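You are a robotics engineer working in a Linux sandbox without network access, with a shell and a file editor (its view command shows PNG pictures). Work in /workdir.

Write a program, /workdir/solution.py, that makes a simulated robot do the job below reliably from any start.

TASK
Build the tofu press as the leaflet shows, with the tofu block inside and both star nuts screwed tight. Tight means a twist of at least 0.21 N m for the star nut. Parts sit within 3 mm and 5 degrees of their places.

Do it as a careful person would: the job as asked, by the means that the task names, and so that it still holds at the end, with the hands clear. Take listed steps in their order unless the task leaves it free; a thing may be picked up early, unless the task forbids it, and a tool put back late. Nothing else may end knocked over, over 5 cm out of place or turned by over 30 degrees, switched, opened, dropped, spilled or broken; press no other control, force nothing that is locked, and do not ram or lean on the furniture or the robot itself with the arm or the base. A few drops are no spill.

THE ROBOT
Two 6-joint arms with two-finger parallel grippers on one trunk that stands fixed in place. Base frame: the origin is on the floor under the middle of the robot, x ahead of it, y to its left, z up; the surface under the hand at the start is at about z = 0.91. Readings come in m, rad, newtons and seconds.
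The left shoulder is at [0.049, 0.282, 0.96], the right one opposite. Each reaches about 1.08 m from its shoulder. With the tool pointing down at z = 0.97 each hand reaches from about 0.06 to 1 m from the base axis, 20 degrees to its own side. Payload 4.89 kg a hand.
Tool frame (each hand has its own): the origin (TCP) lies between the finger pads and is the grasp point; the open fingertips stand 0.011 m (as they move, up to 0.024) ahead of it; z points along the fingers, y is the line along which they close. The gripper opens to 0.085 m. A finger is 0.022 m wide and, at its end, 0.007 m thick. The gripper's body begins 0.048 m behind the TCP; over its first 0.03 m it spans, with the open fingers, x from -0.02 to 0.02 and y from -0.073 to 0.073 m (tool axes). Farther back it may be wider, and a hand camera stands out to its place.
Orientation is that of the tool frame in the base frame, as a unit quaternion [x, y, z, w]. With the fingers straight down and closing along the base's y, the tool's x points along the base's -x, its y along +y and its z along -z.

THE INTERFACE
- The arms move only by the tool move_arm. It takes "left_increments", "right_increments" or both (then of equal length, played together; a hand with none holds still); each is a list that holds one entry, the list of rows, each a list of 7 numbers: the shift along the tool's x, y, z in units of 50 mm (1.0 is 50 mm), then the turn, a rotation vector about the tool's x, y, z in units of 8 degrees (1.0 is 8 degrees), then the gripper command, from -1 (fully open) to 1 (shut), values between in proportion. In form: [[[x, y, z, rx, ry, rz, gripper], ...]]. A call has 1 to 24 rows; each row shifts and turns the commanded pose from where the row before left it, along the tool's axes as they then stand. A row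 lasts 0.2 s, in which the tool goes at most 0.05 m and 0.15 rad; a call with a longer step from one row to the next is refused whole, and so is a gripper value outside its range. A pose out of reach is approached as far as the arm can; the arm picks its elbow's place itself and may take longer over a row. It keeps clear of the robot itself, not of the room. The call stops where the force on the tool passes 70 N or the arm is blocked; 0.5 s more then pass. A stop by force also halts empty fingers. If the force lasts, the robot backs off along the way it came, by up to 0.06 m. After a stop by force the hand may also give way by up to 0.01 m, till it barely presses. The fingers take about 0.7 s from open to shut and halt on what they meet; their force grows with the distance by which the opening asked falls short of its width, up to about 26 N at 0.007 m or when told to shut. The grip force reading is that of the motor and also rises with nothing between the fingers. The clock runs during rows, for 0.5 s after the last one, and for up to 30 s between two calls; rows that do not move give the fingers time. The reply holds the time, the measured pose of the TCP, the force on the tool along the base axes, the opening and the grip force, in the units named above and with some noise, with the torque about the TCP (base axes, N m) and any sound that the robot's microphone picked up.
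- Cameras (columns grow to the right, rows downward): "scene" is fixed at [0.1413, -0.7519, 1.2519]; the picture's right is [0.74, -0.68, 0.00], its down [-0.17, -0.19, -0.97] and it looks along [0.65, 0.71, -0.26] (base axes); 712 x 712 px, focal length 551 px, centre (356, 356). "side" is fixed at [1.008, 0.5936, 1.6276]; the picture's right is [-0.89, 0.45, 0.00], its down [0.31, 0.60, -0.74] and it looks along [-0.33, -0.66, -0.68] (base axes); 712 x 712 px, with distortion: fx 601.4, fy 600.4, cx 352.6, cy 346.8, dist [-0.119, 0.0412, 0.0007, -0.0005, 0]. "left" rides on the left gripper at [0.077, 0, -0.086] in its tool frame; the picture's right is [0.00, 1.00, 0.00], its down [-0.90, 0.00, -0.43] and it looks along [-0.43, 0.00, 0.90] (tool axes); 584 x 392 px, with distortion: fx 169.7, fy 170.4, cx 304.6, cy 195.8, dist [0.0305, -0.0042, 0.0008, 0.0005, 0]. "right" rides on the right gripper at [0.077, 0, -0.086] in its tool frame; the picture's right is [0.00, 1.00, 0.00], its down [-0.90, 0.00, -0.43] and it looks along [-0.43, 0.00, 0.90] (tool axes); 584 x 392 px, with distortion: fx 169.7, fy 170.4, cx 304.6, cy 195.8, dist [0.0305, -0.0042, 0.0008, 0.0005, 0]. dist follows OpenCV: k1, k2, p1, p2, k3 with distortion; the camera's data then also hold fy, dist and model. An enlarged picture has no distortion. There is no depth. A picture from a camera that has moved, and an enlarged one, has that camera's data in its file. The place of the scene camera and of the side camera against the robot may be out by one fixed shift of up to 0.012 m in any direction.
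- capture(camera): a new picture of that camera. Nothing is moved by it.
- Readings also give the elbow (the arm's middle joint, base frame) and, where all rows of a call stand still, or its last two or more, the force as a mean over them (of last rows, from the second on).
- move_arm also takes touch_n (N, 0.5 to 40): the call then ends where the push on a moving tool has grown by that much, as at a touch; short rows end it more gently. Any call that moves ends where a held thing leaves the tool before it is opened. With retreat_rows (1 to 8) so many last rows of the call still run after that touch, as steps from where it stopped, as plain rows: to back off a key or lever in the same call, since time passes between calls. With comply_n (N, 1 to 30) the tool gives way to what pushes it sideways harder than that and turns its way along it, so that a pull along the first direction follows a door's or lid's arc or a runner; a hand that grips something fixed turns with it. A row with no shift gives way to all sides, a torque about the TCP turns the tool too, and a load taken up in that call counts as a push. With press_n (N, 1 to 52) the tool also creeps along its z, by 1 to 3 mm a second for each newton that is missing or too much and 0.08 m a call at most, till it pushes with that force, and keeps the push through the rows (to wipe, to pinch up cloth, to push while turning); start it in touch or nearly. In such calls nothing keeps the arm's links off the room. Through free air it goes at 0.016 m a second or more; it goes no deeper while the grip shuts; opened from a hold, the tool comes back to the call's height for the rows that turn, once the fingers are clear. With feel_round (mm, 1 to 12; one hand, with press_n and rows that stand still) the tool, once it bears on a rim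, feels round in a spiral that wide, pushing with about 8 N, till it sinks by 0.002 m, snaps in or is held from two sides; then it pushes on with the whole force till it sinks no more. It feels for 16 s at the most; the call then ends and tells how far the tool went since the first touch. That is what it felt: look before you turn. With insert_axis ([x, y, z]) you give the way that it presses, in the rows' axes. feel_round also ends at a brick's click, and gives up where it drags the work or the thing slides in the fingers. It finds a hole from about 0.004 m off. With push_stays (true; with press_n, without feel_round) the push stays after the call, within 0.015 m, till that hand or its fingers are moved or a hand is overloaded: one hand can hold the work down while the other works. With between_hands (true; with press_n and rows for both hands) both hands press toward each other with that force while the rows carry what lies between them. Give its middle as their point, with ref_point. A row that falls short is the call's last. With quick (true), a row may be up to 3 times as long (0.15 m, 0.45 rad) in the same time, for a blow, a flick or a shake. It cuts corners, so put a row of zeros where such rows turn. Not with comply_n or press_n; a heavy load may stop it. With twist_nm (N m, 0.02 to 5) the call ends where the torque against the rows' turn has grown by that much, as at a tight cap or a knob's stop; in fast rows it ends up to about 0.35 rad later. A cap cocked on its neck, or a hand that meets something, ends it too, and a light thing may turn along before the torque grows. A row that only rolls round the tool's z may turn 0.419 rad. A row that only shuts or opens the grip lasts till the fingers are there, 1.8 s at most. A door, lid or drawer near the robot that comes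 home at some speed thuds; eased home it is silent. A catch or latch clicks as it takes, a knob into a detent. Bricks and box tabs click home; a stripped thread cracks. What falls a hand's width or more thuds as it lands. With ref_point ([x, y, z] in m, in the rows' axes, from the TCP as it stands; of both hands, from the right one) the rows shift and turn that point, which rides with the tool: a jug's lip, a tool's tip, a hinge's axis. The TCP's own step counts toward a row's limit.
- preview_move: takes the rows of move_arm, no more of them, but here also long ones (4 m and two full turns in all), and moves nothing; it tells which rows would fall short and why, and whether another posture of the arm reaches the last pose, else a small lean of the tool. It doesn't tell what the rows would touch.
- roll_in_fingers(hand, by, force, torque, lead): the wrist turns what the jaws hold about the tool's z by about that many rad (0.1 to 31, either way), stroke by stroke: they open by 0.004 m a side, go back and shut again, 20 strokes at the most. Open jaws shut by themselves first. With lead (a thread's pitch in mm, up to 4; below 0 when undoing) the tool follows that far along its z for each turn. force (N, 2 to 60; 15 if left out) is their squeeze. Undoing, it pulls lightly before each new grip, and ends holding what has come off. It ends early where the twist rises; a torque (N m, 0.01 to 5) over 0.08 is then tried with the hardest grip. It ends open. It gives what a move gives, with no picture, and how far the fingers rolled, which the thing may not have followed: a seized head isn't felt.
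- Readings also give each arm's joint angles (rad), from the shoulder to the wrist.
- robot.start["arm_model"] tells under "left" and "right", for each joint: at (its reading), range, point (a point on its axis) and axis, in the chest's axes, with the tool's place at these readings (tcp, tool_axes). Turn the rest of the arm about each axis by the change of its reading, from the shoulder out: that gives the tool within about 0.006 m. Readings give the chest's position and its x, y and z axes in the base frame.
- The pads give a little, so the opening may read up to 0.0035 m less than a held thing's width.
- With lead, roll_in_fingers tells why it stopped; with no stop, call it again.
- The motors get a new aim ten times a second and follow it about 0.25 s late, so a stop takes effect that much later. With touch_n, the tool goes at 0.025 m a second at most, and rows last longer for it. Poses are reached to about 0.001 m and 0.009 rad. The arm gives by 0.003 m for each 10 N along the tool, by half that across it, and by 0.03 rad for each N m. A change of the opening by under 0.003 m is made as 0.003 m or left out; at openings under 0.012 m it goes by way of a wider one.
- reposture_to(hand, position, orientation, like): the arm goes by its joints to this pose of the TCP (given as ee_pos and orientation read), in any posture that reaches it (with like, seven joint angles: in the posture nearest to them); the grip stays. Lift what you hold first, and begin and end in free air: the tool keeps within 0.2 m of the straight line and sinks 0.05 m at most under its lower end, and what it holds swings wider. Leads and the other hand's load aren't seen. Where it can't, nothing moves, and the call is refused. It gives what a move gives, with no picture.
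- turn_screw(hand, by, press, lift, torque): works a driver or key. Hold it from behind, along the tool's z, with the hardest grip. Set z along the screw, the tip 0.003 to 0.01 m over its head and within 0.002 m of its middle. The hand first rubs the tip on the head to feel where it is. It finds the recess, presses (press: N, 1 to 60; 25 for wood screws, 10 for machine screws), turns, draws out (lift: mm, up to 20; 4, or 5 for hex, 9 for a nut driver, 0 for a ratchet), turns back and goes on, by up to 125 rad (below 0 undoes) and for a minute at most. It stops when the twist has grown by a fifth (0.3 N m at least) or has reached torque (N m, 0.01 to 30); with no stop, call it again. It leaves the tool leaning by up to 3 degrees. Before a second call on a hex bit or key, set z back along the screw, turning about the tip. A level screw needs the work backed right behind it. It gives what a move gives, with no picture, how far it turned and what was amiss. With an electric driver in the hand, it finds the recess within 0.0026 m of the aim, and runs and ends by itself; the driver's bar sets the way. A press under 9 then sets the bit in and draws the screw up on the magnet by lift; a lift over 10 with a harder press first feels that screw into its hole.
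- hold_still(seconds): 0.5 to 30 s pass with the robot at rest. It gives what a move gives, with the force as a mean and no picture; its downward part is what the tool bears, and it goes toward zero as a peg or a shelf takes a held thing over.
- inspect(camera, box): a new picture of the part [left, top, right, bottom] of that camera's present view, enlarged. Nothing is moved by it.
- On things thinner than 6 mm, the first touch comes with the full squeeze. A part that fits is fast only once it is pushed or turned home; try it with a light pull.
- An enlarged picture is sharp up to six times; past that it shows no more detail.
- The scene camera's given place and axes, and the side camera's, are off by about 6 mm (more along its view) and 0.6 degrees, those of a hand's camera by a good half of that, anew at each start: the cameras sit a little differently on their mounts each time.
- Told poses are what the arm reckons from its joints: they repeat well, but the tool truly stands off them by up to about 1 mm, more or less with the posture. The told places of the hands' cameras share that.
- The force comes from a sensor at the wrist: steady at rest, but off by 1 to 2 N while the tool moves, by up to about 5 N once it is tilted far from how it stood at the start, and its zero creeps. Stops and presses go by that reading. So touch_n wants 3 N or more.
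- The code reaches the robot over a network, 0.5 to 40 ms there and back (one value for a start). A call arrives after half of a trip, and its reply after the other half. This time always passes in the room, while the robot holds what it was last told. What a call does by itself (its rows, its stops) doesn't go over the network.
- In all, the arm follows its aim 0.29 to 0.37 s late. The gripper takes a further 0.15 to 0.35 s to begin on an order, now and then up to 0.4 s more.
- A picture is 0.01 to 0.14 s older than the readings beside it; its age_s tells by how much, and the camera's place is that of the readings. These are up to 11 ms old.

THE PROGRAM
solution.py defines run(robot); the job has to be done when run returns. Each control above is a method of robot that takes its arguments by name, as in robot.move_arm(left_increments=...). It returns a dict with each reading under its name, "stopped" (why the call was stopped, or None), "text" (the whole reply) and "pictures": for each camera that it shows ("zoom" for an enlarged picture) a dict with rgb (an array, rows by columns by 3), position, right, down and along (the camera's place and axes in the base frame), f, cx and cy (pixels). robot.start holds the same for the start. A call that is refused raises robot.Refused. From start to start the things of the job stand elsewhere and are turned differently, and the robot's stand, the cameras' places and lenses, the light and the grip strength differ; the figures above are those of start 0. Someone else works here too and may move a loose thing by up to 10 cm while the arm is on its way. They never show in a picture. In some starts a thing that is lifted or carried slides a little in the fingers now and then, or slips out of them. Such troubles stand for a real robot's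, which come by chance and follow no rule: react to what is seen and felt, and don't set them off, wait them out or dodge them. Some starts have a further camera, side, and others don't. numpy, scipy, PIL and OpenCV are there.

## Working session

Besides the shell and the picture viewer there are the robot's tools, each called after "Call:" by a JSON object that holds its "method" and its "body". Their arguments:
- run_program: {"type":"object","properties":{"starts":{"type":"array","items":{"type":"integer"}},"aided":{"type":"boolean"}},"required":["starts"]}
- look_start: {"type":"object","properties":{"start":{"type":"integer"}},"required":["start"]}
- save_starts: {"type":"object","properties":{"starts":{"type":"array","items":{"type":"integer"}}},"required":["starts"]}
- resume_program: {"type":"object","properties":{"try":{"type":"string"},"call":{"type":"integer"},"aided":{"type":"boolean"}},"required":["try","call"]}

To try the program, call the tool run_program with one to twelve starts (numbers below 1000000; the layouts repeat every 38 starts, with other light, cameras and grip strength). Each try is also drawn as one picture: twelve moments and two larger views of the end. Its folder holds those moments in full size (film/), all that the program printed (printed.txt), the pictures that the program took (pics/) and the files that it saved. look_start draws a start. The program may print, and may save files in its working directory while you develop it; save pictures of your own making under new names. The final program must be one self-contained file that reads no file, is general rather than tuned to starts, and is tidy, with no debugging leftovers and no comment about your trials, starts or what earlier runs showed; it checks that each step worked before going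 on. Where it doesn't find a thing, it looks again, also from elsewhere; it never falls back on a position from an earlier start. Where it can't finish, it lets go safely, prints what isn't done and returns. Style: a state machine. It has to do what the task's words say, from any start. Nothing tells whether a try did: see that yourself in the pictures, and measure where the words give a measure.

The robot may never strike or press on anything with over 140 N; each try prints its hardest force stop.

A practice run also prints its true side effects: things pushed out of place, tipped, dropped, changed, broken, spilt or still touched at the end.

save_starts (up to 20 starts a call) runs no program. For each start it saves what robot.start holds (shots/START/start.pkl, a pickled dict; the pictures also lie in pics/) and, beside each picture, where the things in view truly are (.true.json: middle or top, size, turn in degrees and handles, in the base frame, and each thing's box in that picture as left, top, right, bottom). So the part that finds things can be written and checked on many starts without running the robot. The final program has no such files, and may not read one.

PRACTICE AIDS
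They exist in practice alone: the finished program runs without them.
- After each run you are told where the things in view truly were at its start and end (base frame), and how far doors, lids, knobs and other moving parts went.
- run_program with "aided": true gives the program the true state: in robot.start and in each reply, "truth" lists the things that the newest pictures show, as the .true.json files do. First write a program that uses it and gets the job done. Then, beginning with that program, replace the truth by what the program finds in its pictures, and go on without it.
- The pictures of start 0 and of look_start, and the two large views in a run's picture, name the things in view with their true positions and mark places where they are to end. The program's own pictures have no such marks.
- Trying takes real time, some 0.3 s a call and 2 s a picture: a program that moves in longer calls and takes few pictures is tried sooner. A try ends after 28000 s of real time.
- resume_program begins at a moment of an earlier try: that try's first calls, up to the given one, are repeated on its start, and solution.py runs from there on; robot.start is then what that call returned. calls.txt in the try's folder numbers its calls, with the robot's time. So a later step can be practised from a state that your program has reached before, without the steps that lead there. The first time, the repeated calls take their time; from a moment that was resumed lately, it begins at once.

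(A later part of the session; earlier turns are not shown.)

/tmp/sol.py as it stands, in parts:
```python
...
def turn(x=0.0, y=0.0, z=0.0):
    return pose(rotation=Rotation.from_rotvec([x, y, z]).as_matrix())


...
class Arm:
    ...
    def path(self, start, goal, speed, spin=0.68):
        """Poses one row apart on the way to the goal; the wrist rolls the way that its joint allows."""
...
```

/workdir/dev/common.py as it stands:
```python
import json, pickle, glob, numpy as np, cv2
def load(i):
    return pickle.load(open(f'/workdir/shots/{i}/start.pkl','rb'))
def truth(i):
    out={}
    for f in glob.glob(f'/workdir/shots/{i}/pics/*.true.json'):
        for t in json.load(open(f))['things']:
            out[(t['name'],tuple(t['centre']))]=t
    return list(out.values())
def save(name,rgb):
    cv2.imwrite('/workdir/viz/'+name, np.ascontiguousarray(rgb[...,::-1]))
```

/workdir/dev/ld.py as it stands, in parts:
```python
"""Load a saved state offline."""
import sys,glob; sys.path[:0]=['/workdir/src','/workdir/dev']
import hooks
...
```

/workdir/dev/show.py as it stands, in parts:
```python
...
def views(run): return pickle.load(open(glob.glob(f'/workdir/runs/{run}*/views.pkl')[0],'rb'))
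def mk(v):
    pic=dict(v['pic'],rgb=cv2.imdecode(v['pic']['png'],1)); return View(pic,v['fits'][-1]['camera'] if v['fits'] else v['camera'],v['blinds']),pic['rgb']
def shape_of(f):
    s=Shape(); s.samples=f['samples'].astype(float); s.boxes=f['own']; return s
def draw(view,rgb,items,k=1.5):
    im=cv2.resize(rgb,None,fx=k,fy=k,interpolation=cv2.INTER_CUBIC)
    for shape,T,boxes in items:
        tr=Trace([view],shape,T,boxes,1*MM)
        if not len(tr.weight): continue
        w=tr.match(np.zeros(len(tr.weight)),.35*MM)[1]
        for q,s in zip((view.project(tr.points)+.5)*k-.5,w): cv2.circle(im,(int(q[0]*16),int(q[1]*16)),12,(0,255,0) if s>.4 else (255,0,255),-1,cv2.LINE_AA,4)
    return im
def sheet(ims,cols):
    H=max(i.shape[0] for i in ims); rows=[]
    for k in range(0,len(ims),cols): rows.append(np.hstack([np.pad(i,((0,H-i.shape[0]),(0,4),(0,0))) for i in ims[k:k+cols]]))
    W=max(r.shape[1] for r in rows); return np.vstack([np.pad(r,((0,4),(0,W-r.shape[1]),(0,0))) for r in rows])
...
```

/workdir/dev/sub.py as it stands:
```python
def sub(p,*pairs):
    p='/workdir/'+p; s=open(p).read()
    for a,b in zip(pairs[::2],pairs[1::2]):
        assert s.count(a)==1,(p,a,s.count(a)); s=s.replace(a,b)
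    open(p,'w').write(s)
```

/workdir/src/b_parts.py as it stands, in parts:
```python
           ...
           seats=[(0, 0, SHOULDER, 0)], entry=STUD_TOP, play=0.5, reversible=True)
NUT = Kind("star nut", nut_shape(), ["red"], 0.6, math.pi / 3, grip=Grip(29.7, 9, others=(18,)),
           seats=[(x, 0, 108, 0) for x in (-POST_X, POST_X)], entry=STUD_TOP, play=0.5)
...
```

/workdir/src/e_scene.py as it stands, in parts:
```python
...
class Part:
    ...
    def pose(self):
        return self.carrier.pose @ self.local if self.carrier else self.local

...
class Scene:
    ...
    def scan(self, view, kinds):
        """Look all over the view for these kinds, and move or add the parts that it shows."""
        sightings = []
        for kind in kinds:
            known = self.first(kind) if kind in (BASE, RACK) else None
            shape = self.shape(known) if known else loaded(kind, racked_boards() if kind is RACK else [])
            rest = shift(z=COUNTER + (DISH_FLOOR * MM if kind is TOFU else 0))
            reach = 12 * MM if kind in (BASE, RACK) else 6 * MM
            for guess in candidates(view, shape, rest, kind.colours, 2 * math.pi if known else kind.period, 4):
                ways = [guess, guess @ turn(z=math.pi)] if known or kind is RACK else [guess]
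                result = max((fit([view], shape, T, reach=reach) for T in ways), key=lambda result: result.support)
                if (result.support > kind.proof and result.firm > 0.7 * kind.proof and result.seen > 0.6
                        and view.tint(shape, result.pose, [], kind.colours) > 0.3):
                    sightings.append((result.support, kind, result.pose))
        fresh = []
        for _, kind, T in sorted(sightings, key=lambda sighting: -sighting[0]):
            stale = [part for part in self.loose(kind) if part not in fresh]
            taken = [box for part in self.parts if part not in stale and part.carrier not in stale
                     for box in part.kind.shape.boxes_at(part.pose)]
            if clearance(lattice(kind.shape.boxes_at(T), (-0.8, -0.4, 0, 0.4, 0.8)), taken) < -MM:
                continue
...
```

```bash
cd /workdir; python - <<'EOF'
import sys; sys.path.insert(0,'/workdir/dev')
from sub import sub
sub('src/e_scene.py','''                ways = [guess, guess @ turn(z=math.pi)] if known or kind is RACK else [guess]
                result = max((fit([view], shape, T, reach=reach) for T in ways), key=lambda result: result.support)
''','''                ways = [guess, guess @ turn(z=math.pi)] if known or kind is RACK else [guess]
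                result = max((fit([view], shape, T, reach=reach) for T in ways
                              if not known or T[:3, 0] @ known.pose[:3, 0] >= 0), key=lambda result: result.support)
''')
EOF
cat > dev/lg.sh <<'EOF'
#!/bin/bash
# lg.sh RUN FROM TO : log between two call numbers, without scan/align noise
awk -F'[][]' -v a=$2 -v b=$3 '$2>=a && $2<=b' /workdir/runs/$1*/log.txt | grep -v " scan \| align \| calibrate \| refine " | sed 's/; the commanded pose.*{}/ /; s/  */ /g' | cut -c1-${4:-190}
EOF
chmod +x dev/lg.sh; grep -n INJECT runs/042_start53/log.txt; dev/lg.sh 042_start53 172 225
```

```text
251:[157] INJECT 0.11
416:[228] INJECT 0.53
576:[328] INJECT 0.30
[172] search tofu worth 0.67 at [0.564, -0.161, 0.933] tilt 1 truth tofu block [-1.64 -1.62 -1.63] 0
[172] v60+61+62 search tofu r0 sup 0.67 firm 0.00 seen 0.00 d [ 0. 0. 0. -0. -0. 0.] 
[172] == PLAN step 5 right sim 327.0 real 694 cpu 61
[172] plan tofu right cost 1.8 tool [ 0. 0. 35.8] tilt 0 seat [ 0. 0. 29.]
[172] == FETCH step 5 right sim 327.0 real 695 cpu 61
[175] v63 locate tofu r12 sup 0.81 firm 0.79 seen 1.00 d [-1.1 0.41 0. 0. 0. 0.13] 
[177] feel False short [ 0.16 0.1 -0.6 ] F [0.3 0.4 0.6] M [-0.05 0.02 0.03]
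[179] grip 52.8 gap 0.0528 0.1
[180] ! move_arm stopped in row 1 (right hand): the held thing left the tool rF [0.7, 0.1, 1.0] gap 0.0468
[180] grip 46.2 gap 0.0468 0.1
[180] PRINT fetch: the tofu gave way in the fingers
[180] == RECOVER step 5 right sim 359.3 real 733 cpu 62
[181] grip 52.8 gap 0.0528 0.1
[182] == FIND step 5 right sim 362.8 real 737 cpu 62
[189] search tofu worth 0.66 at [0.564, -0.162, 0.931] tilt 0 truth tofu block [-2.32 -0.73 -0.28] 0
[189] v65+66+67 search tofu r0 sup 0.66 firm 0.00 seen 0.00 d [-0. 0. 0. -0. 0. 0.] 
[189] == PLAN step 5 right sim 384.9 real 839 cpu 89
[189] plan tofu right cost 2.8 tool [-0. -0. 35.8] tilt 0 seat [ 0. 0. 29.]
[189] == FETCH step 5 right sim 384.9 real 839 cpu 89
[191] v68 locate tofu r12 sup 0.56 firm 0.46 seen 1.00 d [-0.82 2.96 -0. 0. -0. 0.27] 
[193] feel False short [ 0.08 -0.52 -0.3 ] F [0.1 0.5 0.8] M [-0.08 0.02 0.02]
[195] grip 48.8 gap 0.0488 0.7
[196] grip 41.9 gap 0.0428 2.7
[198] v70 reckon tofu r1 sup 0.68 firm 0.65 seen 1.00 d [-0.08 -0.09 0.59 -0.04 -0.28 0.07] 
[198] v70 reckon tofu r10 sup 0.76 firm 0.64 seen 1.00 d [-1.12 0.28 1.73 -0.03 0.45 0.01] 
[198] part in seat [-206.58 96.26 -10.97 0.05 0.3 9.56] in hand [ 0.2 0.3 -1.53 0.03 0.34 -0.01]
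[199] == CARRY step 5 right sim 415.4 real 874 cpu 90
[202] v71 watch base r10 sup 0.75 firm 0.74 seen 0.51 d [ 0.65 -0.76 0.34 0.01 0.09 0.19] 
[202] v71+72 reckon tofu r1 sup 0.69 firm 0.70 seen 0.74 d [-0.07 0.94 -0.16 0.17 0.6 -0.18] 
[202] v71+72 reckon tofu r10 sup 0.73 firm 0.72 seen 0.74 d [ 0.28 0.88 -0.78 0.11 -0.47 -0.18] 
[202] part in seat [ 1.26 -0.35 130.11 0.18 -0.19 -0.21] in hand [ 0.22 0.81 -0.75 -0.1 -0.12 0.18]
[202] truth tofu block off [-0.42 -0.46 -0.75] {'yaw': -138.0, 'tilt': 0} yaw believed 42.0
[202] == INSERT step 5 right sim 419.9 real 886 cpu 91
[204] feel False short [0.35 0.16 0.01] F [ 0.9 0.4 -1.1] M [-0.05 0.14 0.04]
[206] v73 watch base r3 sup 0.73 firm 0.71 seen 0.52 d [ 0.21 0.03 0.53 -0.08 0.08 -0.09] 
[206] v73+74 reckon tofu r1 sup 0.69 firm 0.68 seen 0.84 d [ 0.29 0.89 0.22 0.17 0.1 -0.03] 
[206] v73+74 reckon tofu r10 sup 0.69 firm 0.68 seen 0.84 d [ 0.29 0.89 0.22 0.17 0.14 -0.03] 
[206] part in seat [ 0.93 -0.12 44.54 -0.31 -0.03 0.02] in hand [-0.14 0.79 -0.97 -0.17 -0.02 0.03]
[206] settle 0 calls, miss [[-0.78, -0.52, -0.02], [-0.76, -0.55, -0.07]]
[207] feel False short [-0.06 -0.29 0.05] F [ 0.5 0.4 -1.1] M [-0.03 0.06 0.02]
[209] v75 watch base r2 sup 0.73 firm 0.72 seen 0.50 d [-0.01 -0.16 0.56 -0.08 0.06 0.02] 
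[209] v75+76 reckon tofu r1 sup 0.64 firm 0.59 seen 0.75 d [-0.29 0.6 0.41 -0.02 0.14 0.07] 
[209] v75+76 reckon tofu r10 sup 0.64 firm 0.59 seen 0.75 d [-0.31 0.64 0.43 -0.01 0.24 0.13] 
[209] part in seat [ 0.1 -0.69 28.42 -0.5 0.09 0.1 ] in hand [ 0.07 0.62 -1.38 0.02 0.12 -0.07]
[210] grip 58.0 gap 0.0583 0.1
[211] truth tofu block off [ 0.74 -0.98 -0.86] {'yaw': -137.0, 'tilt': 0} yaw believed 42.2
[211] == CHECK step 5 right sim 431.7 real 912 cpu 92
[213] v77 watch base r5 sup 0.76 firm 0.73 seen 0.65 d [-0.05 0.34 0.64 -0.05 0.06 -0.06] 
[213] v77+78 on_check tofu r1 sup 0.52 firm 0.41 seen 0.59 d [0.98 0.78 0.2 0.19 0.07 0.58] 
[213] v77+78 on_check tofu r10 sup 0.63 firm 0.55 seen 0.51 d [ 6.81 0.41 -6.11 0.44 -9.53 1.19] 
[213] PRINT check: the tofu does not sit in its place
[213] == RECOVER step 5 right sim 431.7 real 915 cpu 93
[214] grip 64.3 gap 0.0643 0.0
[215] == FIND step 5 right sim 435.8 real 919 cpu 93
[221] search tofu worth 0.73 at [0.778, -0.093, 0.956] tilt 2 truth tofu block [ 0.39 -2.31 -1.08] 0
[221] v79+80+81 search tofu r0 sup 0.73 firm 0.00 seen 0.00 d [ 0. -0. 0. -0. -0. -0.] 
[221] == PLAN step 6 right sim 454.6 real 987 cpu 121
[221] plan lid right cost 0.4 tool [ 0. 0. 39.26] tilt 0 seat [ 0. 0. 62.]
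[221] == FETCH step 6 right sim 454.6 real 987 cpu 121
[223] v82 locate lid r12 sup 0.79 firm 0.78 seen 0.90 d [-0.18 0.02 -0. 0. -0. -0.06] 
[225] feel False short [-0.2 0.71 0.44] F [0.3 0.5 0.7] M [-0.07 0.02 0.02]
```

```bash
cd /workdir; for d in runs/04[02]*; do echo -n "${d#runs/} "; awk '/== /{st=$5} st==5 && /grip [45]|INJECT|PRINT|left the tool/{sub(/^\[[0-9]*\] */,""); printf "%s; ", substr($0,1,34)}' $d/log.txt; echo; done; cat dev/x5.py | head -130
```

```text
040_start0 grip 52.8 gap 0.0524 0.0; grip 46.5 gap 0.0476 1.8; grip 58.0 gap 0.058 0.1; 
042_start48 grip 52.8 gap 0.0536 0.0; grip 46.5 gap 0.0473 1.9; grip 58.0 gap 0.058 0.1; 
042_start49 grip 52.8 gap 0.0538 0.2; grip 46.5 gap 0.0474 2.0; INJECT 0.32; grip 46.5 gap 0.0474 0.0; PRINT carry: the tofu is not seen ; grip 52.7 gap 0.0528 0.0; grip 52.3 gap 0.0518 0.2; grip 45.7 gap 0.0454 3.2; grip 58.0 gap 0.0582 0.0; PRINT check: the tofu does not sit; 
042_start50 grip 52.8 gap 0.0524 0.6; grip 46.5 gap 0.0473 1.8; INJECT 0.60; grip 46.5 gap 0.046 0.2; PRINT carry: the tofu is not seen ; grip 52.0 gap 0.0519 0.0; grip 52.8 gap 0.0537 0.1; grip 46.2 gap 0.0475 1.9; ! move_arm stopped in row 5 (left ; PRINT fetch: stopped in row 5 (lef; grip 58.0 gap 0.0581 0.1; 
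042_start51 grip 52.8 gap 0.0538 0.0; grip 46.5 gap 0.0451 3.6; grip 58.0 gap 0.0579 0.2; 
042_start52 grip 52.8 gap 0.0529 0.0; grip 46.5 gap 0.0476 1.4; grip 58.0 gap 0.0585 0.0; 
042_start53 grip 52.8 gap 0.0532 0.2; grip 46.5 gap 0.0473 2.5; INJECT 0.11; grip 46.5 gap 0.0468 0.0; PRINT carry: the tofu is not seen ; grip 52.8 gap 0.0528 0.1; grip 52.8 gap 0.0528 0.1; ! move_arm stopped in row 1 (right; grip 46.2 gap 0.0468 0.1; PRINT fetch: the tofu gave way in ; grip 52.8 gap 0.0528 0.1; grip 48.8 gap 0.0488 0.7; grip 41.9 gap 0.0428 2.7; grip 58.0 gap 0.0583 0.1; PRINT check: the tofu does not sit; 
042_start54 
042_start55 grip 52.8 gap 0.0525 0.5; grip 46.5 gap 0.0473 1.6; INJECT 0.60; grip 46.5 gap 0.0473 0.2; PRINT carry: the tofu is not seen ; grip 53.3 gap 0.0532 0.0; grip 52.3 gap 0.052 0.2; grip 45.7 gap 0.0452 3.8; grip 58.0 gap 0.058 0.0; 
042_start56 grip 52.8 gap 0.0533 0.0; grip 46.5 gap 0.0468 1.8; INJECT 0.11; grip 46.5 gap 0.0468 0.1; PRINT carry: the tofu is not seen ; grip 52.8 gap 0.0527 0.1; grip 52.8 gap 0.0533 0.1; grip 46.2 gap 0.0468 2.1; grip 58.0 gap 0.0577 0.1; 
042_start57 grip 52.8 gap 0.0532 0.1; grip 46.5 gap 0.0468 2.1; grip 58.0 gap 0.0575 0.1; 
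042_start58 grip 52.8 gap 0.0523 0.2; grip 46.5 gap 0.0456 3.1; grip 58.0 gap 0.0581 0.1; 
042_start59 grip 52.8 gap 0.0536 0.0; grip 46.5 gap 0.0471 2.2; INJECT 0.45; grip 46.5 gap 0.0467 0.1; PRINT carry: the tofu is not seen ; grip 52.7 gap 0.0528 0.1; grip 52.3 gap 0.0528 0.3; grip 45.7 gap 0.0467 2.5; grip 58.0 gap 0.0585 0.0; 
"""Tofu squeeze experiments."""
import sys,os; sys.path[:0]=['/workdir/src','/workdir/dev']
import hooks
from hooks import *
def width(job,guess=47):
    part=job.part; view=job.camera.look(part.points,10); T=part.pose; out=[]
    r=max(((c_vision.fit([view],tofu_shape(w),T,(),3*MM,FLAT),w) for w in guess+np.arange(-7,7,1.5)),key=lambda r:r[0].support)
    T,w=r[0].pose,r[1]
    for _ in range(2):
        tr=Trace([view],tofu_shape(w),T,(),2*MM); e,wt=tr.match(np.zeros(len(tr.weight)),.8*MM)
        y=apply(inv(T),tr.points)[:,1]; J=(tr.lever@T[:3,1]); A=np.c_[J,J*y/(w*MM)]*np.sqrt(wt)[:,None]
        s=np.linalg.lstsq(A,e*np.sqrt(wt),rcond=None)[0]; w+=s[1]/MM; T=T@shift(y=s[0])
    part.put(T,None); return round(w,2)
def rows(arm,openings,**k):
    arm.reading=arm.robot.move_arm(**{arm.side+'_increments':[[[0,0,0,0,0,0,1-2*o*MM/OPENING] for o in openings]]},**k); arm.opening=openings[-1]*MM
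    return f"{openings[-1]}:{arm.gap/MM:.1f}/{float(arm.read('gripper_force')):.1f}"+('!' if arm.reading['stopped'] else '')
def make(profiles,lift=False):
    class X(Job):
        def on_fetch(s):
            part,plan,arm=s.part,s.plan,s.arm
            s.approach(part,plan); goal=part.pose@plan.tool
            arm.move(shift(z=20*MM)@goal,speed=CARRY); arm.feel(goal,SLOW); print('width',width(s))
            for prof in profiles:
                out=[rows(arm,o if isinstance(o,list) else [o]) for o in prof]
                out.append(rows(arm,[arm.opening/MM]*5))
                if lift:
                    f0=arm.read('contact_force')[2]; st=arm.play(arm.path(arm.aim,shift(z=8*MM)@goal,SLOW)+[shift(z=8*MM)@goal]*4)
                    out.append(f"lift {arm.read('contact_force')[2]-f0:.1f} {'LOST' if st else ''}"); arm.play(arm.path(arm.aim,goal,SLOW))
                rows(arm,[62]); rows(arm,[62]*5); print(' '.join(out),'-> width',width(s))
            return State.DONE
    return X
def stats(families,reps,free=()):
    class X(Job):
        def on_fetch(s):
            part,plan,arm=s.part,s.plan,s.arm
            s.approach(part,plan); goal=part.pose@plan.tool
            for prof in free: print('free',' '.join(rows(arm,o if isinstance(o,list) else [o]) for o in prof))
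            rows(arm,[70])
            arm.move(shift(z=20*MM)@goal,speed=CARRY); arm.feel(goal,SLOW); w=width(s); rows(arm,[58])
            for rep in range(reps):
              for name,prof in families.items():
                out=[]
                for o in prof:
                    r=rows(arm,[w-d for d in (o if isinstance(o,list) else [o])]); out.append(f"{w-arm.gap/MM:.1f}/{r.split('/')[1]}")
                rows(arm,[w+6]); rows(arm,[w+6]*3); v=width(s); print(name,' '.join(out),f'dent {w-v:.1f}' if w-v>.3 else ''); w=v
            print(w)
            return State.DONE
    return X
def mrows(arm,openings):
    R=[[.004*(-1)**k,0,0,0,0,0,1-2*o*MM/OPENING] for k,o in enumerate(openings)]
    arm.reading=arm.robot.move_arm(**{arm.side+'_increments':[R]}); arm.opening=openings[-1]*MM
    return f"{openings[-1]}:{arm.gap/MM:.1f}/{float(arm.read('gripper_force')):.1f}"+('!' if arm.reading['stopped'] else '')
def stats2(families,reps,spring=False):
    class X(Job):
        def on_fetch(s):
            part,plan,arm=s.part,s.plan,s.arm
            s.approach(part,plan); goal=part.pose@plan.tool
            arm.move(shift(z=20*MM)@goal,speed=CARRY); arm.feel(goal,SLOW); w=width(s); rows(arm,[58]); log=collections.defaultdict(list)
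            for rep in range(reps):
              for name,prof in families.items():
                out=[]
                for o in prof:
                    r=(mrows if isinstance(o,tuple) else rows)(arm,[w-d for d in (o if isinstance(o,(list,tuple)) else [o])]); out.append(f"{w-arm.gap/MM:.1f}"+'!'*('!' in r))
                out.append(r.split('/')[1].strip('!')+'N')
                t0=arm.reading['time_s']; rows(arm,[w+6])
                if spring and rep==0: out.append(f"spring {arm.reading['time_s']-t0:.1f}s {w-width(s):.1f}")
                rows(arm,[w+6]*3); v=width(s); log[name].append(' '.join(out)+(f' DENT {w-v:.1f}' if w-v>.3 else '')); w=v
            for name in log: print(name,' | '.join(log[name]))
            print(w)
            return State.DONE
    return X
def holding(overlaps):
    class X(Job):
        def on_fetch(s):
            part,plan,arm=s.part,s.plan,s.arm
            s.approach(part,plan); goal=shift(z=-5*MM)@part.pose@plan.tool
            arm.move(shift(z=20*MM)@goal,speed=CARRY); arm.feel(goal,SLOW); w=width(s); rows(arm,[58])
            def fz(): arm.play([arm.aim]*6); return float(arm.read('contact_force')[2])
            for d in overlaps:
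                f0=fz(); r=rows(arm,[w-d]); out=[f"d {d} got {w-arm.gap/MM:.1f} {r.split('/')[1]}N"]
                st=arm.play(arm.path(arm.aim,shift(z=15*MM)@goal,SLOW)); out.append(f"weight {fz()-f0:.1f}"+' LOST'*bool(st))
                for k in range(2):
                    r=c_vision.fit([s.camera.look(apply(shift(z=15*MM),part.points))],tofu_shape(arm.gap/MM-.5),shift(z=14*MM)@part.pose,(),6*MM,SLID,axes=UPRIGHT)
                    out.append(f"slid {(arm.pose[2,3]-goal[2,3]-(r.pose-part.pose)[2,3])/MM:.1f} ({r.support:.2f})")
                    if k==0: arm.play([shift(0,0,(15+z)*MM)@goal for z in (0,10,35,45,45,35,10,0)*3]+[shift(z=15*MM)@goal]*40)
                arm.play(arm.path(arm.aim,goal,SLOW))
                for z in (2,4,6): arm.play(arm.path(arm.aim,shift(z=-z*MM)@goal,CREEP)); out.append(f"{fz()-f0:.1f}")
                rows(arm,[w+6]); arm.move(goal,speed=SLOW); v=width(s); print(' '.join(out),f' DENT {w-v:.1f}' if w-v>.3 else ''); w=v
            return State.DONE
    return X
def tofu(job): return [t for t in job.arm.robot.last.get('truth') or [] if t['name']=='tofu block']
def stats3(families,reps):
    class X(Job):
        def on_fetch(s):
            if s.step!=5: s.step=5; return State.PLAN
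            part,plan=s.part,s.plan; s.use(plan.arm); arm=s.arm
            s.approach(part,plan); goal=part.pose@plan.tool
            arm.move(shift(z=20*MM)@goal,speed=CARRY); arm.feel(goal,SLOW); w=width(s); rows(arm,[58]); log=[]; names=list(families)
            for rep in range(reps):
              for name in np.random.permutation(names):
                if w<28: break
                out=[]
                for o in families[name]:
                    r=rows(arm,[w-d for d in (o if isinstance(o,(list,tuple)) else [o])]); out.append((w-arm.gap/MM,'!' in r,float(arm.read('gripper_force'))))
                rows(arm,[w+6]); v=width(s,w-3); log.append((str(name),w,out,w-v)); w=v
                pickle.dump(log,open('data.pkl','wb'))
            return State.DONE
        def on_pull(s): s.step=5; return State.PLAN
    return X
def holding2(overlaps,deeper=6):
    class X(Job):
        def on_fetch(s):
            if s.step!=5: s.step=5; return State.PLAN
            part,plan=s.part,s.plan; s.use(plan.arm); arm=s.arm
            s.approach(part,plan); goal=shift(z=-deeper*MM)@part.pose@plan.tool
            arm.move(shift(z=25*MM)@goal,speed=CARRY); arm.feel(goal,SLOW); w=width(s); out=[]
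            for d in overlaps:
                rows(arm,[w+.8]); r=rows(arm,[w-d]); o=f"{d}:{w-arm.gap/MM:.1f}/{r.split('/')[1]}"
                z0=arm.pose[2,3]; arm.play(arm.path(arm.aim,shift(z=10*MM)@goal,SLOW))
                for k in range(2):
                    r=c_vision.fit([s.camera.look(apply(shift(z=10*MM),part.points))],tofu_shape(arm.gap/MM-.5),shift(z=6*MM)@part.pose,(),7*MM,SLID,axes=UPRIGHT)
                    up=(r.pose-part.pose)[2,3]; o+=f" {(arm.pose[2,3]-z0-up)/MM:.1f}"
                    if k==0: arm.play([arm.aim]*72)
                arm.play(arm.path(arm.aim,shift(z=-max(0,up-1.5*MM))@arm.aim,SLOW))
                rows(arm,[w+8]); arm.move(goal,speed=SLOW); rows(arm,[w+8]*4); v=width(s,w-3); out.append(o+(f' DENT {w-v:.1f}' if w-v>.3 else '')); w=v
            print(' | '.join(out),w)
            return State.DONE
        def on_pull(s): s.step=5; return State.PLAN
    return X
```

```bash
cd /workdir; ls runs/03*/data.pkl | cut -d/ -f2 | tr '\n' ' '; cat dev/x5a.py; for r in 035 036 037 038 039; do echo == $r; cat runs/${r}_*/printed.txt 2>/dev/null | grep -v "^$" | cut -c1-260 | head -14; done
```

```text
031_start1 031_start19 031_start32 031_start34 031_start7 038_start13 038_start32 038_start34 038_start5 038_start7 import sys,glob,pickle,collections,numpy as np
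R=collections.defaultdict(list)
for f in sorted(glob.glob(f'/workdir/runs/{sys.argv[1]}*/data.pkl')):
    L=pickle.load(open(f,'rb')); print(f.split('/')[-2],len(L),' '.join(f"{n}{d:.1f}" for n,w,o,d in L if d>.3))
    for n,w,o,d in L: R[n].append((d,o[-1][0],o[-1][2],any(x[1] for x in o)))
for n in sorted(R):
    a=np.array(R[n],float); ok=a[:,0]<.3
    print(n,len(a),'dents',np.sort(a[~ok,0]).round(1),'squash',np.percentile(a[ok,1],[5,50,95]).round(1),'force',np.percentile(a[ok,2],[5,50,95]).round(1),'stops',int(a[:,3].sum()))
== 035
d 1.5 got 0.8 0.7N weight -1.5 slid 11.5 (0.64) slid 12.0 (0.61) -0.2 0.2 0.1 
d 2 got 3.3 0.9N weight -1.3 slid 8.9 (0.76) slid 44.5 (0.42) 1.8 1.4 1.6 
d 2.5 got 2.3 0.7N weight 0.4 slid 8.8 (0.58) slid 7.5 (0.53) 16.6 18.8 20.6  DENT 7.2
d 3 got 1.3 5.0N weight -1.3 slid 6.1 (0.61) slid 5.7 (0.62) -0.5 -0.9 -1.0 
d 3 got 4.6 0.7N weight 0.5 slid 6.1 (0.36) slid 4.9 (0.37) 3.5 8.3 15.5  DENT 0.5
d 3.5 got 3.0 0.9N weight -4.0 slid 1.2 (0.34) slid -4.7 (0.34) 1.7 5.8 11.9 
d 3.5 got 2.4 2.3N weight -5.4 slid 0.6 (0.33) slid 3.5 (0.36) -0.6 4.7 12.7 
d 4 got 5.1 3.5N weight -6.5 slid -3.9 (0.39) slid -2.3 (0.39) -3.4 -5.7 -6.7  DENT 4.3
d 4 got 4.0 0.1N weight 0.3 slid 3.6 (0.31) slid 3.2 (0.30) 4.7 8.3 14.1  DENT 0.3
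d 4.5 got 3.2 1.0!N weight -1.1 slid 12.1 (0.36) slid 12.9 (0.34) 2.7 5.7 11.7  DENT 6.4
d 5 got 4.3 2.1!N weight -2.2 slid 5.6 (0.53) slid 5.6 (0.53) -1.6 -1.9 -1.6 
d 6.5 got 6.0 0.6!N weight 0.0 slid -4.5 (0.29) slid -5.9 (0.33) 5.3 10.0 17.8 
== 036
time_s: 327.1
left_ee_pos: [0.4807, 0.68, 1.2795]
left_orientation: [0.003, 1.0, -0.001, 0.001]
left_contact_force: [0.0, 0.9, 0.5]
left_mean force: [0.14, 0.9, 0.3]
left_wrist_torque: [-0.11, -0.01, 0.0]
left_finger_gap: 0.085
left_gripper_force: 0.1
left_joint angles: [-0.829, 0.019, 0.0, 1.196, 1.215, 1.567, -0.834]
left_elbow: [0.0709, 0.421, 1.385]
right_ee_pos: [0.5205, -0.1796, 0.9565]
right_orientation: [0.971, 0.239, 0.0, 0.003]
right_contact_force: [-0.6, 0.0, -0.2]
right_mean force: [-0.63, -0.44, 2.0]
== 037
Traceback (most recent call last):
  File "/workdir/dev/hooks.py", line 95, in run
    JOB[0].run(state)
    ~~~~~~~~~~^^^^^^^
  File "/workdir/src/g_job.py", line 57, in run
    state = getattr(self, "on_" + state.name.lower())()
  File "/workdir/dev/hooks.py", line 52, in g
    if before: before(s,*a,**k)
               ~~~~~~^^^^^^^^^^
  File "/workdir/dev/hooks.py", line 70, in <lambda>
    if st is not State.DONE: wrap_(Job,'on_'+st.name.lower(),lambda s,st=st:entering(s,st))
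                                                                            ~~~~~~~~^^^^^^
  File "/workdir/dev/hooks.py", line 68, in entering
    os.makedirs('states',exist_ok=True); Saver(open(f'states/{CALLS[0]}.pkl','wb')).dump((s,st.name,CALLS[0]))
== 038
== 039
3:2.9/1.1 1.6 7.0 | 3.5:3.9/1.2 -0.8 -0.8 | 4:3.5/0.7 0.1 -0.1 | 4:3.5/1.2 -0.4 0.1 DENT 0.3 | 4.5:3.5/1.1 11.2 11.2 DENT 0.4 | 4.5:4.1/1.2 -1.0 -1.0 | 5:3.8/1.6 8.7 8.6 DENT 0.3 | 5:4.1/1.1! 1.7 8.6 DENT 1.0 | 5.5:4.6/1.5 4.7 4.5 | 5.5:4.6/2.1 -0.8 -0.7 | 6:6
3:3.5/1.0 1.5 8.6 | 3.5:4.0/2.0 -0.5 -0.4 | 4:4.1/1.4 -0.7 -0.9 DENT 0.5 | 4:4.8/2.2 -0.7 -0.8 | 4.5:3.6/0.0! 9.5 9.5 DENT 2.0 | 4.5:5.1/1.8 -1.1 -1.2 | 5:4.5/1.7 -0.6 -0.6 | 5:4.6/1.5 -0.5 -0.4 | 5.5:4.8/2.2 -1.1 -1.1 | 5.5:6.0/2.4 -0.5 -0.4 DENT 0.4 | 6:7.2/
3:4.2/1.1 -0.5 -0.4 | 3.5:4.7/1.9 -0.7 -0.7 | 4:3.8/1.2 -0.4 -0.3 | 4:5.5/2.4 -0.7 -0.8 | 4.5:5.0/2.2 -0.8 -0.9 DENT 0.4 | 4.5:4.2/1.6 -1.0 -0.9 | 5:5.8/2.4 -0.7 -0.4 | 5:6.3/3.2 -1.0 -0.9 | 5.5:5.1/2.0 -1.1 -0.9 DENT 0.4 | 5.5:6.3/2.2 -1.2 -1.6 | 6:5.5/1.8 -0
```

```bash
cd /workdir; python dev/x5a.py 038; cat runs/039_*/printed.txt | cut -c1-420; head -3 runs/038_start13/calls.txt; python - <<'EOF'
import pickle,glob
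for f in sorted(glob.glob('/workdir/runs/038*/data.pkl')):
    for n,w,o,d in pickle.load(open(f,'rb')):
        if d>.9: print(n,round(w,1),[(round(a,1),b,c) for a,b,c in o],round(d,1))
EOF
```

```text
038_start13 45 B0.3 C3.7 D0.3 C0.4 E0.4 D0.3 B0.5 B2.5 C1.0 D0.5 D0.3 B2.0 A1.7 C1.0 B0.9 D1.0 A0.4 A0.5 C0.5 B0.9 C0.6
038_start32 45 A2.1 B0.4 D0.5 A1.9 D0.5 C0.6 C0.4 B0.6 E0.5 C0.8 B0.5 A0.6 B0.6 E0.5 C0.4 E0.6 D0.6 E0.5 B1.1 C0.9 D0.5 C0.8 E0.6 B0.5 D0.9 B0.5 C0.7
038_start34 27 D0.6 A0.8 C0.4 A2.6 D0.7 B2.5 C0.5 E0.9 E1.0 B2.3 A2.0 C1.3 D0.6 B2.2 D0.6 A0.5 C1.4 D0.6 B2.0 A2.0 B1.3
038_start5 45 E0.5 D0.4 A0.4 B0.6 C0.4 A0.3 E0.5 C0.4 B0.4 A0.6 A0.3 A0.5 B0.4
038_start7 45 B0.4 D1.9 D1.1 A1.7 B0.4 D0.9 E0.4 B0.4 E0.5 B0.4 C0.4 B0.4 C0.7 B1.1 A0.5 B0.4
A 41 dents [0.3 0.3 0.4 0.4 0.5 0.5 0.5 0.5 0.6 0.6 0.8 1.7 1.7 1.9 2.  2.  2.1 2.6] squash [4.8 5.  6.4] force [1.8 2.5 4.8] stops 8
B 42 dents [0.3 0.4 0.4 0.4 0.4 0.4 0.4 0.4 0.4 0.4 0.5 0.5 0.5 0.5 0.6 0.6 0.6 0.9
 0.9 1.1 1.1 1.3 2.  2.  2.2 2.3 2.5 2.5] squash [5.  5.7 6.2] force [2.1 2.7 3.4] stops 11
C 41 dents [0.4 0.4 0.4 0.4 0.4 0.4 0.4 0.5 0.5 0.6 0.6 0.7 0.7 0.8 0.8 0.9 1.  1.
 1.3 1.4 3.7] squash [-3.6  4.8  5.5] force [1.3 1.8 3.1] stops 17
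D 42 dents [0.3 0.3 0.3 0.4 0.5 0.5 0.5 0.5 0.6 0.6 0.6 0.6 0.6 0.7 0.9 0.9 1.  1.1
 1.9] squash [4.5 5.  6.4] force [1.8 2.4 4.5] stops 5
E 41 dents [0.4 0.4 0.5 0.5 0.5 0.5 0.5 0.5 0.6 0.6 0.9 1. ] squash [3.9 4.2 5.6] force [1.3 1.8 3. ] stops 7
3:2.9/1.1 1.6 7.0 | 3.5:3.9/1.2 -0.8 -0.8 | 4:3.5/0.7 0.1 -0.1 | 4:3.5/1.2 -0.4 0.1 DENT 0.3 | 4.5:3.5/1.1 11.2 11.2 DENT 0.4 | 4.5:4.1/1.2 -1.0 -1.0 | 5:3.8/1.6 8.7 8.6 DENT 0.3 | 5:4.1/1.1! 1.7 8.6 DENT 1.0 | 5.5:4.6/1.5 4.7 4.5 | 5.5:4.6/2.1 -0.8 -0.7 | 6:6.6/8.4 0.5 0.8 DENT 1.3 49.7
3:3.5/1.0 1.5 8.6 | 3.5:4.0/2.0 -0.5 -0.4 | 4:4.1/1.4 -0.7 -0.9 DENT 0.5 | 4:4.8/2.2 -0.7 -0.8 | 4.5:3.6/0.0! 9.5 9.5 DENT 2.0 | 4.5:5.1/1.8 -1.1 -1.2 | 5:4.5/1.7 -0.6 -0.6 | 5:4.6/1.5 -0.5 -0.4 | 5.5:4.8/2.2 -1.1 -1.1 | 5.5:6.0/2.4 -0.5 -0.4 DENT 0.4 | 6:7.2/3.9 -0.7 -0.7 49.93
3:4.2/1.1 -0.5 -0.4 | 3.5:4.7/1.9 -0.7 -0.7 | 4:3.8/1.2 -0.4 -0.3 | 4:5.5/2.4 -0.7 -0.8 | 4.5:5.0/2.2 -0.8 -0.9 DENT 0.4 | 4.5:4.2/1.6 -1.0 -0.9 | 5:5.8/2.4 -0.7 -0.4 | 5:6.3/3.2 -1.0 -0.9 | 5.5:5.1/2.0 -1.1 -0.9 DENT 0.4 | 5.5:6.3/2.2 -1.2 -1.6 | 6:5.5/1.8 -0.7 -0.6 52.44
1 3.4 s move_arm
2 6.9 s move_arm
3 6.9 s inspect
C 56.1 [(np.float64(2.1), False, 0.1), (np.float64(4.4), False, 1.0)] 3.7
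B 52.1 [(np.float64(2.3), False, 0.9), (np.float64(5.4), True, 0.5)] 2.5
C 49.4 [(np.float64(1.9), False, 0.7), (np.float64(3.4), True, 0.6)] 1.0
B 48.5 [(np.float64(3.3), False, 1.1), (np.float64(5.2), True, 2.0)] 2.0
A 46.5 [(np.float64(5.1), True, 1.1)] 1.7
C 45.1 [(np.float64(1.8), False, 0.4), (np.float64(4.8), True, 1.3)] 1.0
B 43.9 [(np.float64(2.9), False, 1.2), (np.float64(4.8), True, 1.0)] 0.9
D 43.0 [(np.float64(-1.1), False, 0.2), (np.float64(4.6), True, 1.4)] 1.0
A 52.5 [(np.float64(4.5), True, 0.4)] 2.1
A 50.3 [(np.float64(4.2), True, 0.7)] 1.9
B 46.5 [(np.float64(2.6), False, 1.0), (np.float64(4.5), True, 3.5)] 1.1
C 45.4 [(np.float64(1.8), True, 0.1), (np.float64(4.1), True, 1.0)] 0.9
D 42.8 [(np.float64(-1.0), False, 0.0), (np.float64(4.4), True, 1.8)] 0.9
A 51.7 [(np.float64(5.7), True, 0.5)] 2.6
B 48.4 [(np.float64(2.0), True, 0.8), (np.float64(5.1), True, 2.1)] 2.5
E 45.4 [(np.float64(4.1), True, 1.4)] 0.9
E 44.5 [(np.float64(3.9), True, 1.8)] 1.0
B 43.4 [(np.float64(3.2), False, 1.5), (np.float64(5.6), True, 1.7)] 2.3
A 41.1 [(np.float64(4.8), True, 2.7)] 2.0
C 39.2 [(np.float64(2.9), False, 1.4), (np.float64(4.5), True, 1.3)] 1.3
B 37.3 [(np.float64(2.6), False, 1.5), (np.float64(4.9), True, 1.5)] 2.2
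C 34.5 [(np.float64(2.1), False, 1.4), (np.float64(3.3), True, 5.8)] 1.4
B 33.0 [(np.float64(2.6), False, 1.4), (np.float64(2.2), True, 0.1)] 2.0
A 30.9 [(np.float64(2.8), True, 1.6)] 2.0
B 29.2 [(np.float64(2.3), False, 1.4), (np.float64(1.9), True, 0.1)] 1.3
D 52.0 [(np.float64(-1.1), False, 0.1), (np.float64(3.7), True, 0.2)] 1.9
D 50.1 [(np.float64(-1.2), False, 0.2), (np.float64(5.4), True, 1.4)] 1.1
A 48.7 [(np.float64(10.0), False, 15.1)] 1.7
B 44.8 [(np.float64(4.0), False, 2.1), (np.float64(5.5), False, 0.1)] 1.1
```

```bash
cd /workdir; grep -n "rescue [0-9]\|feel True" runs/042_start54/log.txt | cut -c1-200 | head -8; grep "search short" runs/042_start54/log.txt | head -2 | cut -c1-150; grep " locate\| refine" runs/042_start54/log.txt | sed -n '9,12p' | cut -c1-150;  grep "search lid\|PRINT\|rescue [0-9]\|== " runs/042_start58/log.txt | sed -n '/step 6/,$p' | grep -v "worth\|== [RPF]" | cut -c1-160 | head -30
```

```text
164:[85]    rescue 18.9 right w50 tip[42, 4, 25] z[0.0, 1.0, -0.0] c16.5 left w10 tip[-3, 0, 36] z[0.5, -0.0, -0.87] c2.4
169:[91]      feel True short [ 1.11  0.24 13.99] F [-0.5  0.2  0.6] M [-0.05 -0.05  0.  ]
192:[101]    rescue 20.2 right w50 tip[-42, -4, 25] z[0.0, -1.0, 0.0] c17.3 left w10 tip[3, 0, 36] z[-0.5, 0.0, -0.87] c2.8
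197:[107]      feel True short [-0.06  0.39 14.22] F [0.2 0.1 1.4] M [0.01 0.04 0.03]
220:[116]    rescue 22.6 left w50 tip[30, 4, 25] z[0.0, 1.0, -0.0] c15.5 right w10 tip[-3, 0, 36] z[0.5, -0.0, -0.87] c5.9
225:[120]      feel True short [ 0.23 -0.29 12.77] F [-0.3  0.7  1.8] M [-0.07 -0.03  0.  ]
245:[128]    rescue 22.5 right w50 tip[-42, -4, 25] z[0.0, -1.0, 0.0] c19.5 left w10 tip[3, 0, 36] z[-0.5, 0.0, -0.87] c3.0
250:[134]      feel True short [ 0.06 -0.27 13.43] F [0.  0.2 1.3] M [ 0.01  0.03 -0.01]
[85]    search short board worth 0.79 at [0.826, 0.076, 0.915] tilt 90 truth short mould board [ 0.26 -1.14 -0.29] 90
[85]      v28+29+30 search short board r0 sup 0.79 firm 0.00 seen 0.00 d [ 0.  0. -0.  0. -0. -0.] 
[105]      v32+33+34+35 refine short board r0 sup 0.74 firm 0.73 seen 1.00 d [-0.27  0.48 -0.26  0.13  0.07 -0.05] 
[105]      v35 locate short board r1 sup 0.84 firm 0.82 seen 1.00 d [-0.47  0.56 -0.07  0.01 -0.01 -0.29] 
[118]      v36+37+38+39 refine short board r0 sup 0.71 firm 0.69 seen 1.00 d [ 0.2  -1.08 -0.8   0.1   0.02 -0.21] 
[118]      v39 locate short board r1 sup 0.82 firm 0.79 seen 1.00 d [-0.18  0.16 -0.07  0.    0.02  0.1 ] 
[245] == CARRY step 6 left sim 507.8 real 1003 cpu 115
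[248] PRINT carry: the lid is not seen in the fingers
[258]      v82+83+84 search lid r0 sup 0.52 firm 0.00 seen 0.00 d [-0.  0.  0. -0. -0. -0.] 
[261] PRINT fetch: the lid is not where it was
[269]      v86+87+88 search lid r0 sup 0.54 firm 0.00 seen 0.00 d [ 0.  0.  0. -0.  0. -0.] 
[272] PRINT fetch: the lid is not where it was
[280]      v90+91+92 search lid r0 sup 0.43 firm 0.00 seen 0.00 d [-0.  0.  0.  0.  0. -0.] 
[287]      v93+94+95 search lid r0 sup 0.41 firm 0.00 seen 0.00 d [ 0. -0.  0. -0.  0.  0.] 
[294]      v96+97+98 search lid r0 sup 0.58 firm 0.00 seen 0.00 d [ 0.  0.  0. -0.  0. -0.] 
[294]    rescue 46.2 left w55 tip[-10, 0, 6] z[0.71, 0.0, 0.71] c24.5 right w22 tip[-8, 0, 15] z[0.34, -0.0, -0.94] c16.7
[296] PRINT rescue: the lid is not where it was
[304]      v100+101+102 search lid r0 sup 0.42 firm 0.00 seen 0.00 d [ 0.  0. -0.  0. -0.  0.] 
[311]      v103+104+105 search lid r0 sup 0.38 firm 0.00 seen 0.00 d [ 0. -0.  0.  0.  0.  0.] 
[318]      v106+107+108 search lid r0 sup 0.46 firm 0.00 seen 0.00 d [-0.  0. -0. -0. -0. -0.] 
[324]      v109+110+111 search lid r0 sup 0.50 firm 0.00 seen 0.00 d [ 0.  0.  0. -0.  0. -0.] 
[330]      v112+113+114 search lid r0 sup 0.35 firm 0.00 seen 0.00 d [-0.  0.  0. -0.  0.  0.] 
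[336]      v115+116+117 search lid r0 sup 0.49 firm 0.00 seen 0.00 d [ 0. -0.  0.  0.  0.  0.] 
[343]      v118+119+120 search lid r0 sup 0.67 firm 0.00 seen 0.00 d [ 0.  0.  0. -0. -0. -0.] 
[343]    rescue 120.6 right w31 tip[-28, -12, 16] z[0.5, -0.87, 0.0] c105.3 left w22 tip[8, 0, 15] z[-0.17, 0.0, -0.98] c14.2
[344] PRINT rescue: stopped in row 19 (right hand): the force on the tool passed its limit at 70 N (the readings are from after the stop); the commanded pose is
[352]      v121+122+123 search lid r0 sup 0.63 firm 0.00 seen 0.00 d [-0.  0.  0. -0.  0. -0.] 
[352]    rescue 111.4 right w31 tip[-29, 9, 15] z[0.26, 0.97, -0.0] c94.3 left w22 tip[8, 0, 15] z[-0.17, 0.0, -0.98] c17.1
[355] PRINT rescue: the lid is not where it was
[364]      v125+126+127 search lid r0 sup 0.58 firm 0.00 seen 0.00 d [-0.  0.  0. -0.  0. -0.] 
[364]    rescue 111.4 right w31 tip[-29, 9, 15] z[0.26, 0.97, -0.0] c95.3 left w22 tip[8, 0, 15] z[-0.17, 0.0, -0.98] c15.1
[366] PRINT rescue: the lid is not where it was
[374]      v129+130+131 search lid r0 sup 0.59 firm 0.00 seen 0.00 d [-0.  0.  0. -0. -0. -0.] 
[374]    rescue 114.4 right w31 tip[-30, 4, 15] z[0.26, 0.97, -0.0] c97.8 left w22 tip[8, 0, 15] z[-0.17, 0.0, -0.98] c15.6
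[376] PRINT rescue: the lid is not where it was
[384]      v133+134+135 search lid r0 sup 0.59 firm 0.00 seen 0.00 d [-0.  0.  0. -0. -0. -0.] 
```

```bash
cd /workdir; python - <<'EOF'
import sys; sys.path[:0]=['/workdir/src','/workdir/dev']
from show import *
ims=[]
for run,ns in (('042_start54',(28,35)),('042_start58',(82,83,84,118)),('042_start59',None)):
    V=views(run)
    if ns is None:
        ns=[v['n'] for v in V if any(f['caller']=='search' and f['name']=='star nut' for f in v['fits'])][:3]
    for n in ns:
        v=V[n]; view,rgb=mk(v); fs=[f for f in v['fits'] if f['caller'] in('search','locate')][-1:]
        im=draw(view,rgb,[(shape_of(f),f['result'][0],f['boxes']) for f in fs],1); cv2.putText(im,f'{run[-2:]}:{n}',(4,16),0,.6,(255,255,0),2); ims.append(im)
save('m.png',sheet(ims,3))
EOF
```

```text
(no output)
```

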